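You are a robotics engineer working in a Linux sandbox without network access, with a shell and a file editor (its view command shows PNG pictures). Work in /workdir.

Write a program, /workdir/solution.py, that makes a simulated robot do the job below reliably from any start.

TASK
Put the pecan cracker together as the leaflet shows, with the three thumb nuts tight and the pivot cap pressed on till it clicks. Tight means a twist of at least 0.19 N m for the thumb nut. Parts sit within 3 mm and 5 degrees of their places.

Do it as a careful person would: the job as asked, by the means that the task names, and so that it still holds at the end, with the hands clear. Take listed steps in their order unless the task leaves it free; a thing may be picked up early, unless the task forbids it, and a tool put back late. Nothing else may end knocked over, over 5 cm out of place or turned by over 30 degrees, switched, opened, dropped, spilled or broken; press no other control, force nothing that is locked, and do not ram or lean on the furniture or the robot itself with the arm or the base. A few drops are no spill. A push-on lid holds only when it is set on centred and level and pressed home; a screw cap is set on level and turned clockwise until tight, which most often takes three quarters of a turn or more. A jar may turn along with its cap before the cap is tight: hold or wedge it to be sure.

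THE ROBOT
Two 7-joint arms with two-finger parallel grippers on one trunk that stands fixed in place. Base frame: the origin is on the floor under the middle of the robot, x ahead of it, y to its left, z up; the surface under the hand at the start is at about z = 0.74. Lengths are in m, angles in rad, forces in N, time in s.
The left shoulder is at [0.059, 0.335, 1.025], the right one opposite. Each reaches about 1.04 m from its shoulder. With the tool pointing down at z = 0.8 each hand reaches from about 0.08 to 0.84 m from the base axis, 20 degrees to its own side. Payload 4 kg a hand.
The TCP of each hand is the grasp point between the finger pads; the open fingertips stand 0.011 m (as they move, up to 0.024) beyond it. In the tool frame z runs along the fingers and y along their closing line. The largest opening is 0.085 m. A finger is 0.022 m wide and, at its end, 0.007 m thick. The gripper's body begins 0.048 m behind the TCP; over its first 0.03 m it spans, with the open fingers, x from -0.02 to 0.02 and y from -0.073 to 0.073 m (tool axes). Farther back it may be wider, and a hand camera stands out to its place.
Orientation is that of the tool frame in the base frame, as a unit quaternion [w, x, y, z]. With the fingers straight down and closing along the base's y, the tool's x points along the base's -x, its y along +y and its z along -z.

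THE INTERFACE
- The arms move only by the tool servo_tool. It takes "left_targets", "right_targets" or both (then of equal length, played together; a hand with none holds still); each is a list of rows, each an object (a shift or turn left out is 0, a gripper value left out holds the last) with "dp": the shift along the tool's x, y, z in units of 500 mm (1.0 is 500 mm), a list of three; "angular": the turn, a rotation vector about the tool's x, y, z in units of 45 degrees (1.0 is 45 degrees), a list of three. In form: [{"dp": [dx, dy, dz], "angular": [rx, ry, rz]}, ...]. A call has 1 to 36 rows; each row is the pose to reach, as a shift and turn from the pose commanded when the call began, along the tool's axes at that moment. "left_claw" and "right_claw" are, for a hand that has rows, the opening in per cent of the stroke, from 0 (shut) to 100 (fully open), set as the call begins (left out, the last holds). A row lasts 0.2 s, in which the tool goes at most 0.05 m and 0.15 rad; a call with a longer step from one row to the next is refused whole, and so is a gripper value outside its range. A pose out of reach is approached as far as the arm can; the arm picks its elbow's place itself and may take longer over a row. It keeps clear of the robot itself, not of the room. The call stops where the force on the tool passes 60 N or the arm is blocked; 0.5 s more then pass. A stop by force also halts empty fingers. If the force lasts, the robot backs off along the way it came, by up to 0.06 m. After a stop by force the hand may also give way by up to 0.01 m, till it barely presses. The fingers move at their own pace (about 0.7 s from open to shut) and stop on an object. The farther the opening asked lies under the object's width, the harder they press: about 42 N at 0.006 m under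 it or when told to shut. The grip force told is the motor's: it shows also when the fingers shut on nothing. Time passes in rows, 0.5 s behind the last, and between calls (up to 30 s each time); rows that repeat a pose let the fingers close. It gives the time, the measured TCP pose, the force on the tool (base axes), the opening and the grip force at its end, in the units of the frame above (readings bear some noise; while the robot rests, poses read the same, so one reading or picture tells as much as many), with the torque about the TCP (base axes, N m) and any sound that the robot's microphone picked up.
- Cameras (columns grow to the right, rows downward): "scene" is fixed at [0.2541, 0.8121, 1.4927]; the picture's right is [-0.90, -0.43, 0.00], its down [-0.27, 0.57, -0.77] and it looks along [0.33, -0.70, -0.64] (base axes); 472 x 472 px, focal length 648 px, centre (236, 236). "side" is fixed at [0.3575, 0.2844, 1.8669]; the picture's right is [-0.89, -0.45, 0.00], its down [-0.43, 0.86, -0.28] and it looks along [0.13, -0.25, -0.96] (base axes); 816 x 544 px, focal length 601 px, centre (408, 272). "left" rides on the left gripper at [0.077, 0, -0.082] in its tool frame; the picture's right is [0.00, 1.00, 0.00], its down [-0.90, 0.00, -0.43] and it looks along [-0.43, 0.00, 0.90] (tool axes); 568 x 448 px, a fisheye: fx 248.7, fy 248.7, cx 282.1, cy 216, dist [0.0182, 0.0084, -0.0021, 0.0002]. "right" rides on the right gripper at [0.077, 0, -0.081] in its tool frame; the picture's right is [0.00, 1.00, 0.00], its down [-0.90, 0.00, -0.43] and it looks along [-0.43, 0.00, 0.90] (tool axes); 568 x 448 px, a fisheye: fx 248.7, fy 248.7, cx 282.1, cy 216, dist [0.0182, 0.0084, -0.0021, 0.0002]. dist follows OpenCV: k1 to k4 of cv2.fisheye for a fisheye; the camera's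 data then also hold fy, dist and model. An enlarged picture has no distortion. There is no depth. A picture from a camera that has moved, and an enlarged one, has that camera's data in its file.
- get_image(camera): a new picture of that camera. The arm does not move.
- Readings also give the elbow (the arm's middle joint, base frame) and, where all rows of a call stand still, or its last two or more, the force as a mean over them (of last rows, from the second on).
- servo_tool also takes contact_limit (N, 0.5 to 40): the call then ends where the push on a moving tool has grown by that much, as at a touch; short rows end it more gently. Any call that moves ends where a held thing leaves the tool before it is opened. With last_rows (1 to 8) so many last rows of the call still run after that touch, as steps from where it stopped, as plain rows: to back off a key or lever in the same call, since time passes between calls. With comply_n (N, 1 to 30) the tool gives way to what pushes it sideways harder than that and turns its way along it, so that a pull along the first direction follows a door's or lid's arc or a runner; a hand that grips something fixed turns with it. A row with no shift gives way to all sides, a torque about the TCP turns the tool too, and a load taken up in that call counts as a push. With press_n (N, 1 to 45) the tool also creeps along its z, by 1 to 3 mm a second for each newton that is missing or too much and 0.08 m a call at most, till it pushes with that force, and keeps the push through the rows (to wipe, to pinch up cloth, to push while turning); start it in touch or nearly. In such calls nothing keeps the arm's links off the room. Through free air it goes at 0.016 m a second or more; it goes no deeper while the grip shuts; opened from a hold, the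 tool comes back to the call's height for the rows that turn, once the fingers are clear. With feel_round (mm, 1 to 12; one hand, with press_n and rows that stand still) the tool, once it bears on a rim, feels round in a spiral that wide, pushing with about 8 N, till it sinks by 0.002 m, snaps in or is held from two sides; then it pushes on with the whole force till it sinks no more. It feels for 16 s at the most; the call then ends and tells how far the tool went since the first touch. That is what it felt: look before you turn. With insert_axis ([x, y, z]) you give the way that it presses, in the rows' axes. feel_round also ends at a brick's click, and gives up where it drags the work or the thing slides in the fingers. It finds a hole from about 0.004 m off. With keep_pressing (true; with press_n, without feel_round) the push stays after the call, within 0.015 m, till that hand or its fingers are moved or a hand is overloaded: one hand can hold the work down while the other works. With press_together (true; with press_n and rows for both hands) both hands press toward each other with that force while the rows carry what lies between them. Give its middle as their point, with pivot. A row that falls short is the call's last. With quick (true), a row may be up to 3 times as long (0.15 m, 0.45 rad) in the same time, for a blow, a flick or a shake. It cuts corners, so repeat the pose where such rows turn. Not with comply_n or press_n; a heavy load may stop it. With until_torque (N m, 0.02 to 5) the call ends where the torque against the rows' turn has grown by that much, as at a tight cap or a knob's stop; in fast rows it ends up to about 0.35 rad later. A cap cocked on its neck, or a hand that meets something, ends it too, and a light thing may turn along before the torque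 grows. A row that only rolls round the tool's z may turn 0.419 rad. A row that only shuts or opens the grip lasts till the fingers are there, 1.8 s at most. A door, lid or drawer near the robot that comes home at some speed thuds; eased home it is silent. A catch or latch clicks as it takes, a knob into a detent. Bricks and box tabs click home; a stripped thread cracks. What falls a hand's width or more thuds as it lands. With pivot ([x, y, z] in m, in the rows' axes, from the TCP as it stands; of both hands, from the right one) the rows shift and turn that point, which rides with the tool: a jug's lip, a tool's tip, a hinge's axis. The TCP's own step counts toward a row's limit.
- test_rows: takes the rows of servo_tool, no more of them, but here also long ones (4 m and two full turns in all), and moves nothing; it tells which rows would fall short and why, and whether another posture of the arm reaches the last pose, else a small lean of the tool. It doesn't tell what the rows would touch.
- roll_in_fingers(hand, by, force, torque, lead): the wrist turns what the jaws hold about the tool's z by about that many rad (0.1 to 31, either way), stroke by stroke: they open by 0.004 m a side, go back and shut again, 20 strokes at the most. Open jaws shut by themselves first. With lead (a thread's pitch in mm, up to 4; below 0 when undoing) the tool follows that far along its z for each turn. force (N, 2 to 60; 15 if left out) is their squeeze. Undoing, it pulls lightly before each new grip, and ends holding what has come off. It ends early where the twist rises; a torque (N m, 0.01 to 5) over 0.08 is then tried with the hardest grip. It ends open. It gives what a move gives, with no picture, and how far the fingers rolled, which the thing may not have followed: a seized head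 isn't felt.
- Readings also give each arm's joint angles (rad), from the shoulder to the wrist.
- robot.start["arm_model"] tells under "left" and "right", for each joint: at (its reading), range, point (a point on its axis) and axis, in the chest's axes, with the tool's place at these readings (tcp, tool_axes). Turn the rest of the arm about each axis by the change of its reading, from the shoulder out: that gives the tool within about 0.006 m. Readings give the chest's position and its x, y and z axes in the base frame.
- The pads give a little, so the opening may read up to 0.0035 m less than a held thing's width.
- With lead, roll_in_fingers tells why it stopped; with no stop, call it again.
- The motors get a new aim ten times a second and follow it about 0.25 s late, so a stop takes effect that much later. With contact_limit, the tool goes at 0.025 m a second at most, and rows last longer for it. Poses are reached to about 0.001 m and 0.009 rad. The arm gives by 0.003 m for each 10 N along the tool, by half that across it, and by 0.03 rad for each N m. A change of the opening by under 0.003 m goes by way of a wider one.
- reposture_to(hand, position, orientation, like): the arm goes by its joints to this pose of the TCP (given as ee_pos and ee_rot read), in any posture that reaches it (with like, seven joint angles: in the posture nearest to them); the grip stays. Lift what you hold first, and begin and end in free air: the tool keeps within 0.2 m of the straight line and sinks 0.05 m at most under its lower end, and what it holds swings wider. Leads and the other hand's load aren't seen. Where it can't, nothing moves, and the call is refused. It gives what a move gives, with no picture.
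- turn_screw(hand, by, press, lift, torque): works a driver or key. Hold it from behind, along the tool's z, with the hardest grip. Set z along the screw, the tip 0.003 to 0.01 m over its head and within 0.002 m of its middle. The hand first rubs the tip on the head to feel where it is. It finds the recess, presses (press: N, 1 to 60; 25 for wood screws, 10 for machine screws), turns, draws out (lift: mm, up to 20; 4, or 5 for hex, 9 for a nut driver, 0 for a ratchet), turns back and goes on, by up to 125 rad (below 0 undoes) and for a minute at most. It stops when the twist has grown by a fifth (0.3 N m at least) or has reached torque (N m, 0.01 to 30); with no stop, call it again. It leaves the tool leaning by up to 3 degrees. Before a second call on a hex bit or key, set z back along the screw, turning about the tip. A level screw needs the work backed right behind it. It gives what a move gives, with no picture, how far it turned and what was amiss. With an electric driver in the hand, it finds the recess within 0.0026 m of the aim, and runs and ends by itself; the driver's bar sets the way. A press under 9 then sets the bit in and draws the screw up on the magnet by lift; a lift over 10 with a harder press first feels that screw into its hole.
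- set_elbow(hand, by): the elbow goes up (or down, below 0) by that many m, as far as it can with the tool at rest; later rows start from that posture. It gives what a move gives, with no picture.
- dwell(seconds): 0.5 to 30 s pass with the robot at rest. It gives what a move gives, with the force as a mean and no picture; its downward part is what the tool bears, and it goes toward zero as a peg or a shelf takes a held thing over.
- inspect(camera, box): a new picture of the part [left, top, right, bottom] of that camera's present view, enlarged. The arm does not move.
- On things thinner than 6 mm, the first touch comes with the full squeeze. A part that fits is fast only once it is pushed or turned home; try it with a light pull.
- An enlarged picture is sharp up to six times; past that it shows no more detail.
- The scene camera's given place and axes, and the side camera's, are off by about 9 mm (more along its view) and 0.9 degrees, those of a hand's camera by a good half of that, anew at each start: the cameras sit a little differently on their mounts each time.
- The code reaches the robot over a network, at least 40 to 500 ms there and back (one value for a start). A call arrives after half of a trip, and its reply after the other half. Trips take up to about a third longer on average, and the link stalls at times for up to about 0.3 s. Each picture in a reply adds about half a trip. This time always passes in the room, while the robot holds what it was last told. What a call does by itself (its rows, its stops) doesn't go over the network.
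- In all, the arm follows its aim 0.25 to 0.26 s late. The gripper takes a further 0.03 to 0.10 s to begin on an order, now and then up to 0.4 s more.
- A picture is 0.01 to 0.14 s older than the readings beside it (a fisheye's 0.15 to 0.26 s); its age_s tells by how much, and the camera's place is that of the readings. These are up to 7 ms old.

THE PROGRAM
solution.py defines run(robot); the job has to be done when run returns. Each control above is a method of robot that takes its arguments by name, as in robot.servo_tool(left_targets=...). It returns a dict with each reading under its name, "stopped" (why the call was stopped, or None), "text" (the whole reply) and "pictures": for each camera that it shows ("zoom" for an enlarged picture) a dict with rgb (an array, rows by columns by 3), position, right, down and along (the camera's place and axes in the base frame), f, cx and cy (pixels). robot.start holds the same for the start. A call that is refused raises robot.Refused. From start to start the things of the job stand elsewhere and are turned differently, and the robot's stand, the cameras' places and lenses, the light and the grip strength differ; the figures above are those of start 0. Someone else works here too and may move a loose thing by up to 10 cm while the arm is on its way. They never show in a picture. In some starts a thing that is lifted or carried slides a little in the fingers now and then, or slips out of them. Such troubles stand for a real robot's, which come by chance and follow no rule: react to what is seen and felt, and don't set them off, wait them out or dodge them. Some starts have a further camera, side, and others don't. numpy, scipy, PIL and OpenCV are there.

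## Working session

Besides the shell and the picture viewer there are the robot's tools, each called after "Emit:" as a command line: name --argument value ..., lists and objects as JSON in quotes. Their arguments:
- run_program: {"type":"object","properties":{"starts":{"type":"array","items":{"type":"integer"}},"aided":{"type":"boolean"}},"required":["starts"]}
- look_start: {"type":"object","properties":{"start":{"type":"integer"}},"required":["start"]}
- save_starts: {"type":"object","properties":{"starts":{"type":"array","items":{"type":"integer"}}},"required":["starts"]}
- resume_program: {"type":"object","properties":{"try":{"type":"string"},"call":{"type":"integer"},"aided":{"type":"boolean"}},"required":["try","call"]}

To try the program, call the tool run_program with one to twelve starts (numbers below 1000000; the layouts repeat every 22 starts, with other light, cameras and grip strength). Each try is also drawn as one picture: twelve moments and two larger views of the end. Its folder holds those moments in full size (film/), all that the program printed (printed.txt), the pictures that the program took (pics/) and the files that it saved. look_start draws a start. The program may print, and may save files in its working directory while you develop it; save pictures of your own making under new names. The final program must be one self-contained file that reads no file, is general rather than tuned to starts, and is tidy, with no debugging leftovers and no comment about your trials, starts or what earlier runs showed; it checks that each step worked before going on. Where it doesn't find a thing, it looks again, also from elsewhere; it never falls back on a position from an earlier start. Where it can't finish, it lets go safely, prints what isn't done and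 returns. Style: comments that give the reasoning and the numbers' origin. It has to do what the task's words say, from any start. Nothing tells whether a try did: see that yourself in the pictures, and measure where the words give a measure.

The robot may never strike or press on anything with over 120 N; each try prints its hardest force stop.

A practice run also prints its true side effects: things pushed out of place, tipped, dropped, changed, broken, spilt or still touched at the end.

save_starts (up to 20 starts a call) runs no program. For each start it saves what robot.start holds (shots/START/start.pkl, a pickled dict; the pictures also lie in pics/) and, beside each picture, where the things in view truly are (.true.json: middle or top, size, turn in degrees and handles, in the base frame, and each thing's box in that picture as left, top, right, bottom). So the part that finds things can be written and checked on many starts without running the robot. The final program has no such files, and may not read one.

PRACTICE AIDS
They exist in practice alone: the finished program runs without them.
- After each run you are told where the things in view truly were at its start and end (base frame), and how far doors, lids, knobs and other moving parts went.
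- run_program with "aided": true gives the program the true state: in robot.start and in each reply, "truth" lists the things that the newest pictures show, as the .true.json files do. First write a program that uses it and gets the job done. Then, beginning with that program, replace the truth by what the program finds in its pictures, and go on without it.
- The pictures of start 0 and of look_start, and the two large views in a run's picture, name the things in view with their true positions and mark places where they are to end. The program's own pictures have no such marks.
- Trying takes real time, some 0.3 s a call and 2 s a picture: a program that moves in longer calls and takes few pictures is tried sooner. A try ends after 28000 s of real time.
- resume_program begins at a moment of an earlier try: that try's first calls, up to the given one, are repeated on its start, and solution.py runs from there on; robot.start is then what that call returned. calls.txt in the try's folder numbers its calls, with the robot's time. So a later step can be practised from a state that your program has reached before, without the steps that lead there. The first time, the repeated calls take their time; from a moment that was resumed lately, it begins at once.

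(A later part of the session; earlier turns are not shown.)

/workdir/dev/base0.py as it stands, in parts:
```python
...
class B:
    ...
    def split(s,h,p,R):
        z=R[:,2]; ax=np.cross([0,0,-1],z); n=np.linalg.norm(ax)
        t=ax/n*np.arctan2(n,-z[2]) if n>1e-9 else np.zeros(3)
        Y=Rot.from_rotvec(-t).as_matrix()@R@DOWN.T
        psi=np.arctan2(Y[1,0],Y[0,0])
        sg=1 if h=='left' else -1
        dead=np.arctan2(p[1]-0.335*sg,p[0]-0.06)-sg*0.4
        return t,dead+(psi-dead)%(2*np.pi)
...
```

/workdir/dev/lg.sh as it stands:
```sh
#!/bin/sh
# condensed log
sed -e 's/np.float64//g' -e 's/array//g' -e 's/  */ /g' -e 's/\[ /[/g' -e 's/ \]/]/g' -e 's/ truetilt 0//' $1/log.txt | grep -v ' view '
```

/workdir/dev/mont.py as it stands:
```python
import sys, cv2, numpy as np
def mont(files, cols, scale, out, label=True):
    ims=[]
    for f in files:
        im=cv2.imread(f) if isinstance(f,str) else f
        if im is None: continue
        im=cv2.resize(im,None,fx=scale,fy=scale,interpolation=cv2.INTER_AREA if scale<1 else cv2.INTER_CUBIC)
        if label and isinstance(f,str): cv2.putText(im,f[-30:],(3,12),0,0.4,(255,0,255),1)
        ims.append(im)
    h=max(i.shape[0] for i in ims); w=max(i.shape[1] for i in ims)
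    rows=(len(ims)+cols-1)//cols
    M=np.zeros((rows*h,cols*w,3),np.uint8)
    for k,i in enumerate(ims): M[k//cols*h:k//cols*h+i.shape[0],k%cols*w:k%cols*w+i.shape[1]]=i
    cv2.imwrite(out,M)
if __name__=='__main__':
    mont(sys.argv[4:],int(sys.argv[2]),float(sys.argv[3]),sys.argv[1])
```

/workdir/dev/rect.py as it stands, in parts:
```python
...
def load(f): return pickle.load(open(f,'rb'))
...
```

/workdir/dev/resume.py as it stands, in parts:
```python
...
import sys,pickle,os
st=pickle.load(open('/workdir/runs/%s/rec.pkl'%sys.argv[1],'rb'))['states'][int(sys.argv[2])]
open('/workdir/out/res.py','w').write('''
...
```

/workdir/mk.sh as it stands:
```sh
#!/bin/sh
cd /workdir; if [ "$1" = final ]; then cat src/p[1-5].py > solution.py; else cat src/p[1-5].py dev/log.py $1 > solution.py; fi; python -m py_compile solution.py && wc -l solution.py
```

Emit:
run_program --starts '[421,559,558,506,415,523]' --aided true

```text
start 421: the program ran to its end; ended at 1506 s after 479 calls; force stops 0; side effects: none; picture: runs/040_start421/film.png
truly, at the start (base frame, m): cracker bed middle [0.648, 0.07, 0.769], turned -87.0 degrees; anvil block middle [0.458, 0.072, 0.753], turned 89.0 degrees; ram middle [0.555, 0.358, 0.76], turned 103.0 degrees; keeper plate middle [0.719, 0.332, 0.745], turned -137.0 degrees; cracker lever middle [0.765, -0.015, 0.76], turned -89.0 degrees; connecting bar middle [0.498, -0.08, 0.745], turned 93.0 degrees; shell guard middle [0.506, 0.174, 0.76], turned 142.0 degrees; thumb nut middle [0.677, -0.163, 0.747], turned -45.0 degrees; thumb nut middle [0.745, -0.348, 0.747], turned 72.0 degrees; thumb nut middle [0.859, -0.216, 0.747], turned -10.0 degrees; pivot cap middle [0.407, -0.042, 0.748], turned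 -64.0 degrees; parts tray middle [0.55, -0.29, 0.745], turned -90.0 degrees
truly, at the end (base frame, m): cracker bed middle [0.648, 0.07, 0.769], turned -87.0 degrees; anvil block middle [0.655, 0.177, 0.767], turned -87.0 degrees; ram middle [0.66, 0.078, 0.774], turned -87.0 degrees; keeper plate middle [0.659, 0.08, 0.78], turned 93.0 degrees; cracker lever middle [0.651, -0.086, 0.774], turned -88.0 degrees; connecting bar middle [0.664, 0.016, 0.779], turned -87.0 degrees; shell guard middle [0.657, 0.131, 0.774], turned -87.0 degrees; thumb nut middle [0.654, 0.184, 0.787], turned 146.0 degrees; thumb nut middle [0.631, 0.079, 0.792], turned 139.0 degrees; thumb nut middle [0.687, 0.082, 0.792], turned 36.0 degrees; pivot cap middle [0.635, -0.015, 0.783], turned 28.0 degrees; parts tray middle [0.55, -0.29, 0.745], turned -90.0 degrees
Trouble: tumbled.
Trouble: tumbled.
The cracker is assembled.

start 559: the program ran to its end; ended at 1759 s after 592 calls; force stops 0; side effects: none; picture: runs/040_start559/film.png
truly, at the start (base frame, m): cracker bed middle [0.532, 0.185, 0.769], turned 0.0 degrees; anvil block middle [0.644, 0.318, 0.753], turned 141.0 degrees; ram middle [0.749, 0.107, 0.76], turned 77.0 degrees; keeper plate middle [0.84, 0.397, 0.745], turned 176.0 degrees; cracker lever middle [0.763, -0.084, 0.76], turned -72.0 degrees; connecting bar middle [0.655, 0.022, 0.745], turned 109.0 degrees; shell guard middle [0.492, 0.348, 0.76], turned 102.0 degrees; thumb nut middle [0.729, -0.22, 0.747], turned 73.0 degrees; thumb nut middle [0.664, -0.091, 0.747], turned 138.0 degrees; thumb nut middle [0.409, -0.185, 0.747], turned 153.0 degrees; pivot cap middle [0.665, -0.29, 0.748], turned -30.0 degrees; parts tray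 middle [0.55, -0.19, 0.745], turned -90.0 degrees
truly, at the end (base frame, m): cracker bed middle [0.532, 0.185, 0.769], turned 0.0 degrees; anvil block middle [0.425, 0.196, 0.767], turned 0.0 degrees; ram middle [0.525, 0.196, 0.774], turned 0.0 degrees; keeper plate middle [0.523, 0.196, 0.78], turned -180.0 degrees; cracker lever middle [0.688, 0.18, 0.774], turned 0.0 degrees; connecting bar middle [0.587, 0.196, 0.779], turned 0.0 degrees; shell guard middle [0.472, 0.196, 0.774], turned -179.0 degrees; thumb nut middle [0.522, 0.169, 0.792], turned -10.0 degrees; thumb nut middle [0.419, 0.196, 0.787], turned -86.0 degrees; thumb nut middle [0.522, 0.225, 0.792], turned 6.0 degrees; pivot cap middle [0.616, 0.167, 0.783], turned -64.0 degrees
Trouble: the fingers didn't close on the keeper.
Trouble: the keeper slipped out of the fingers.
Trouble: tumbled.
Trouble: the lever slipped out of the fingers.
Trouble: the cap slipped out of the fingers.
Trouble: the bar slipped out of the fingers.
The cracker is assembled.

start 558: the program ran to its end; ended at 1674 s after 547 calls; force stops 0; side effects: none; picture: runs/040_start558/film.png
truly, at the start (base frame, m): cracker bed middle [0.495, -0.074, 0.769], turned 16.0 degrees; anvil block middle [0.726, 0.244, 0.753], turned -109.0 degrees; ram middle [0.566, 0.281, 0.76], turned -104.0 degrees; keeper plate middle [0.735, 0.051, 0.745], turned 66.0 degrees; cracker lever middle [0.785, -0.465, 0.76], turned -109.0 degrees; connecting bar middle [0.445, -0.44, 0.745], turned 94.0 degrees; shell guard middle [0.738, -0.047, 0.76], turned 110.0 degrees; thumb nut middle [0.589, -0.225, 0.747], turned -132.0 degrees; thumb nut middle [0.698, -0.249, 0.747], turned -61.0 degrees; thumb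 nut middle [0.62, -0.296, 0.749], turned 83.0 degrees; pivot cap middle [0.468, -0.244, 0.748], turned -44.0 degrees; parts tray middle [0.577, -0.366, 0.745], turned -76.0 degrees
truly, at the end (base frame, m): cracker bed middle [0.495, -0.074, 0.769], turned 16.0 degrees; anvil block middle [0.388, -0.091, 0.767], turned 16.0 degrees; ram middle [0.484, -0.064, 0.774], turned 17.0 degrees; keeper plate middle [0.482, -0.065, 0.78], turned 16.0 degrees; cracker lever middle [0.646, -0.036, 0.774], turned 15.0 degrees; connecting bar middle [0.544, -0.046, 0.779], turned 15.0 degrees; shell guard middle [0.434, -0.078, 0.774], turned -164.0 degrees; thumb nut middle [0.383, -0.093, 0.787], turned -5.0 degrees; thumb nut middle [0.49, -0.092, 0.792], turned 24.0 degrees; thumb nut middle [0.474, -0.038, 0.792], turned 52.0 degrees; pivot cap middle [0.58, -0.068, 0.783], turned 51.0 degrees; parts tray middle [0.577, -0.371, 0.745], turned -75.0 degrees
Trouble: tumbled.
Trouble: the nut slipped out of the fingers.
Trouble: tumbled.
The cracker is assembled.

start 506: the program ran to its end; ended at 1440 s after 461 calls; force stops 0; side effects: none; picture: runs/040_start506/film.png
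truly, at the start (base frame, m): cracker bed middle [0.65, 0.063, 0.769], turned -35.0 degrees; anvil block middle [0.714, 0.292, 0.753], turned -170.0 degrees; ram middle [0.78, 0.267, 0.76], turned -97.0 degrees; keeper plate middle [0.628, 0.243, 0.745], turned -116.0 degrees; cracker lever middle [0.806, -0.291, 0.76], turned -176.0 degrees; connecting bar middle [0.503, -0.113, 0.745], turned -34.0 degrees; shell guard middle [0.674, 0.396, 0.76], turned -59.0 degrees; thumb nut middle [0.672, -0.109, 0.747], turned 39.0 degrees; thumb nut middle [0.401, -0.224, 0.747], turned 168.0 degrees; thumb nut middle [0.462, -0.214, 0.747], turned 15.0 degrees; pivot cap middle [0.597, -0.137, 0.748], turned 15.0 degrees; parts tray middle [0.55, -0.29, 0.745], turned -90.0 degrees
truly, at the end (base frame, m): cracker bed middle [0.65, 0.063, 0.769], turned -35.0 degrees; anvil block middle [0.57, 0.133, 0.767], turned -35.0 degrees; ram middle [0.651, 0.077, 0.774], turned -35.0 degrees; keeper plate middle [0.649, 0.078, 0.78], turned -35.0 degrees; cracker lever middle [0.775, -0.032, 0.774], turned -36.0 degrees; connecting bar middle [0.702, 0.041, 0.779], turned -36.0 degrees; shell guard middle [0.608, 0.107, 0.774], turned -35.0 degrees; thumb nut middle [0.565, 0.137, 0.787], turned 38.0 degrees; thumb nut middle [0.633, 0.055, 0.792], turned -75.0 degrees; thumb nut middle [0.665, 0.101, 0.792], turned 138.0 degrees; pivot cap middle [0.709, 0.0, 0.783], turned 139.0 degrees; parts tray middle [0.55, -0.29, 0.745], turned -90.0 degrees
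Trouble: tumbled.
Trouble: tumbled.
The cracker is assembled.

start 415: the program ran to its end; ended at 1263 s after 342 calls; force stops 0; side effects: none; picture: runs/040_start415/film.png
truly, at the start (base frame, m): cracker bed middle [0.65, -0.096, 0.769], turned -178.0 degrees; anvil block middle [0.459, 0.088, 0.753], turned -104.0 degrees; ram middle [0.742, 0.031, 0.76], turned 26.0 degrees; keeper plate middle [0.637, 0.116, 0.745], turned 90.0 degrees; cracker lever middle [0.785, -0.413, 0.76], turned -15.0 degrees; connecting bar middle [0.59, -0.474, 0.745], turned -9.0 degrees; shell guard middle [0.621, 0.236, 0.76], turned 35.0 degrees; thumb nut middle [0.594, -0.309, 0.747], turned 36.0 degrees; thumb nut middle [0.669, -0.199, 0.747], turned 139.0 degrees; thumb nut middle [0.756, -0.317, 0.747], turned -45.0 degrees; pivot cap middle [0.472, -0.259, 0.752], turned 148.0 degrees; parts tray middle [0.426, -0.303, 0.745], turned -103.0 degrees
truly, at the end (base frame, m): cracker bed middle [0.65, -0.096, 0.769], turned -178.0 degrees; anvil block middle [0.757, -0.104, 0.767], turned -178.0 degrees; ram middle [0.658, -0.108, 0.774], turned -178.0 degrees; keeper plate middle [0.543, -0.027, 0.764], turned 92.0 degrees; cracker lever middle [0.785, -0.413, 0.76], turned -15.0 degrees; connecting bar middle [0.59, -0.474, 0.745], turned -9.0 degrees; shell guard middle [0.618, 0.242, 0.76], turned 25.0 degrees; thumb nut middle [0.594, -0.309, 0.747], turned 36.0 degrees; thumb nut middle [0.763, -0.105, 0.787], turned -107.0 degrees; thumb nut middle [0.756, -0.317, 0.747], turned -45.0 degrees; pivot cap middle [0.476, -0.254, 0.752], turned 148.0 degrees; parts tray middle [0.429, -0.297, 0.745], turned -103.0 degrees
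Trouble: the nut slipped out of the fingers.
Trouble: the keeper isn't where it was.
Trouble: the keeper slipped out of the fingers.
Trouble: the keeper isn't where it was.
Trouble: neither hand can get at the keeper.
Trouble: neither hand can get at the keeper.
Trouble: the keeper isn't where it was.
Trouble: neither hand can get at the keeper.
Trouble: the fingers didn't close on the keeper.
Not done: keeper, nut, nut, lever, cap, bar, guard.

start 523: the program ran to its end; ended at 1401 s after 414 calls; force stops 0; side effects: none; picture: runs/040_start523/film.png
truly, at the start (base frame, m): cracker bed middle [0.406, 0.123, 0.769], turned 66.0 degrees; anvil block middle [0.578, -0.017, 0.753], turned 25.0 degrees; ram middle [0.678, -0.146, 0.76], turned 49.0 degrees; keeper plate middle [0.682, 0.076, 0.745], turned 178.0 degrees; cracker lever middle [0.776, -0.127, 0.76], turned 83.0 degrees; connecting bar middle [0.533, -0.213, 0.745], turned -33.0 degrees; shell guard middle [0.698, 0.205, 0.76], turned -60.0 degrees; thumb nut middle [0.439, -0.337, 0.747], turned 135.0 degrees; thumb nut middle [0.666, -0.362, 0.747], turned 53.0 degrees; thumb nut middle [0.445, -0.431, 0.747], turned 72.0 degrees; pivot cap middle [0.638, -0.458, 0.748], turned 145.0 degrees; parts tray middle [0.55, -0.39, 0.745], turned -90.0 degrees
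truly, at the end (base frame, m): cracker bed middle [0.406, 0.123, 0.769], turned 66.0 degrees; anvil block middle [0.351, 0.03, 0.767], turned 66.0 degrees; ram middle [0.393, 0.121, 0.774], turned 66.0 degrees; keeper plate middle [0.392, 0.118, 0.78], turned -114.0 degrees; cracker lever middle [0.474, 0.263, 0.774], turned 66.0 degrees; connecting bar middle [0.417, 0.178, 0.779], turned 67.0 degrees; shell guard middle [0.37, 0.073, 0.774], turned -114.0 degrees; thumb nut middle [0.349, 0.024, 0.787], turned -66.0 degrees; thumb nut middle [0.417, 0.107, 0.792], turned 130.0 degrees; thumb nut middle [0.366, 0.13, 0.792], turned -103.0 degrees; pivot cap middle [0.457, 0.192, 0.783], turned -49.0 degrees; parts tray middle [0.55, -0.39, 0.745], turned -90.0 degrees
Trouble: the keeper isn't where it was.
Trouble: tumbled.
The cracker is assembled.
```

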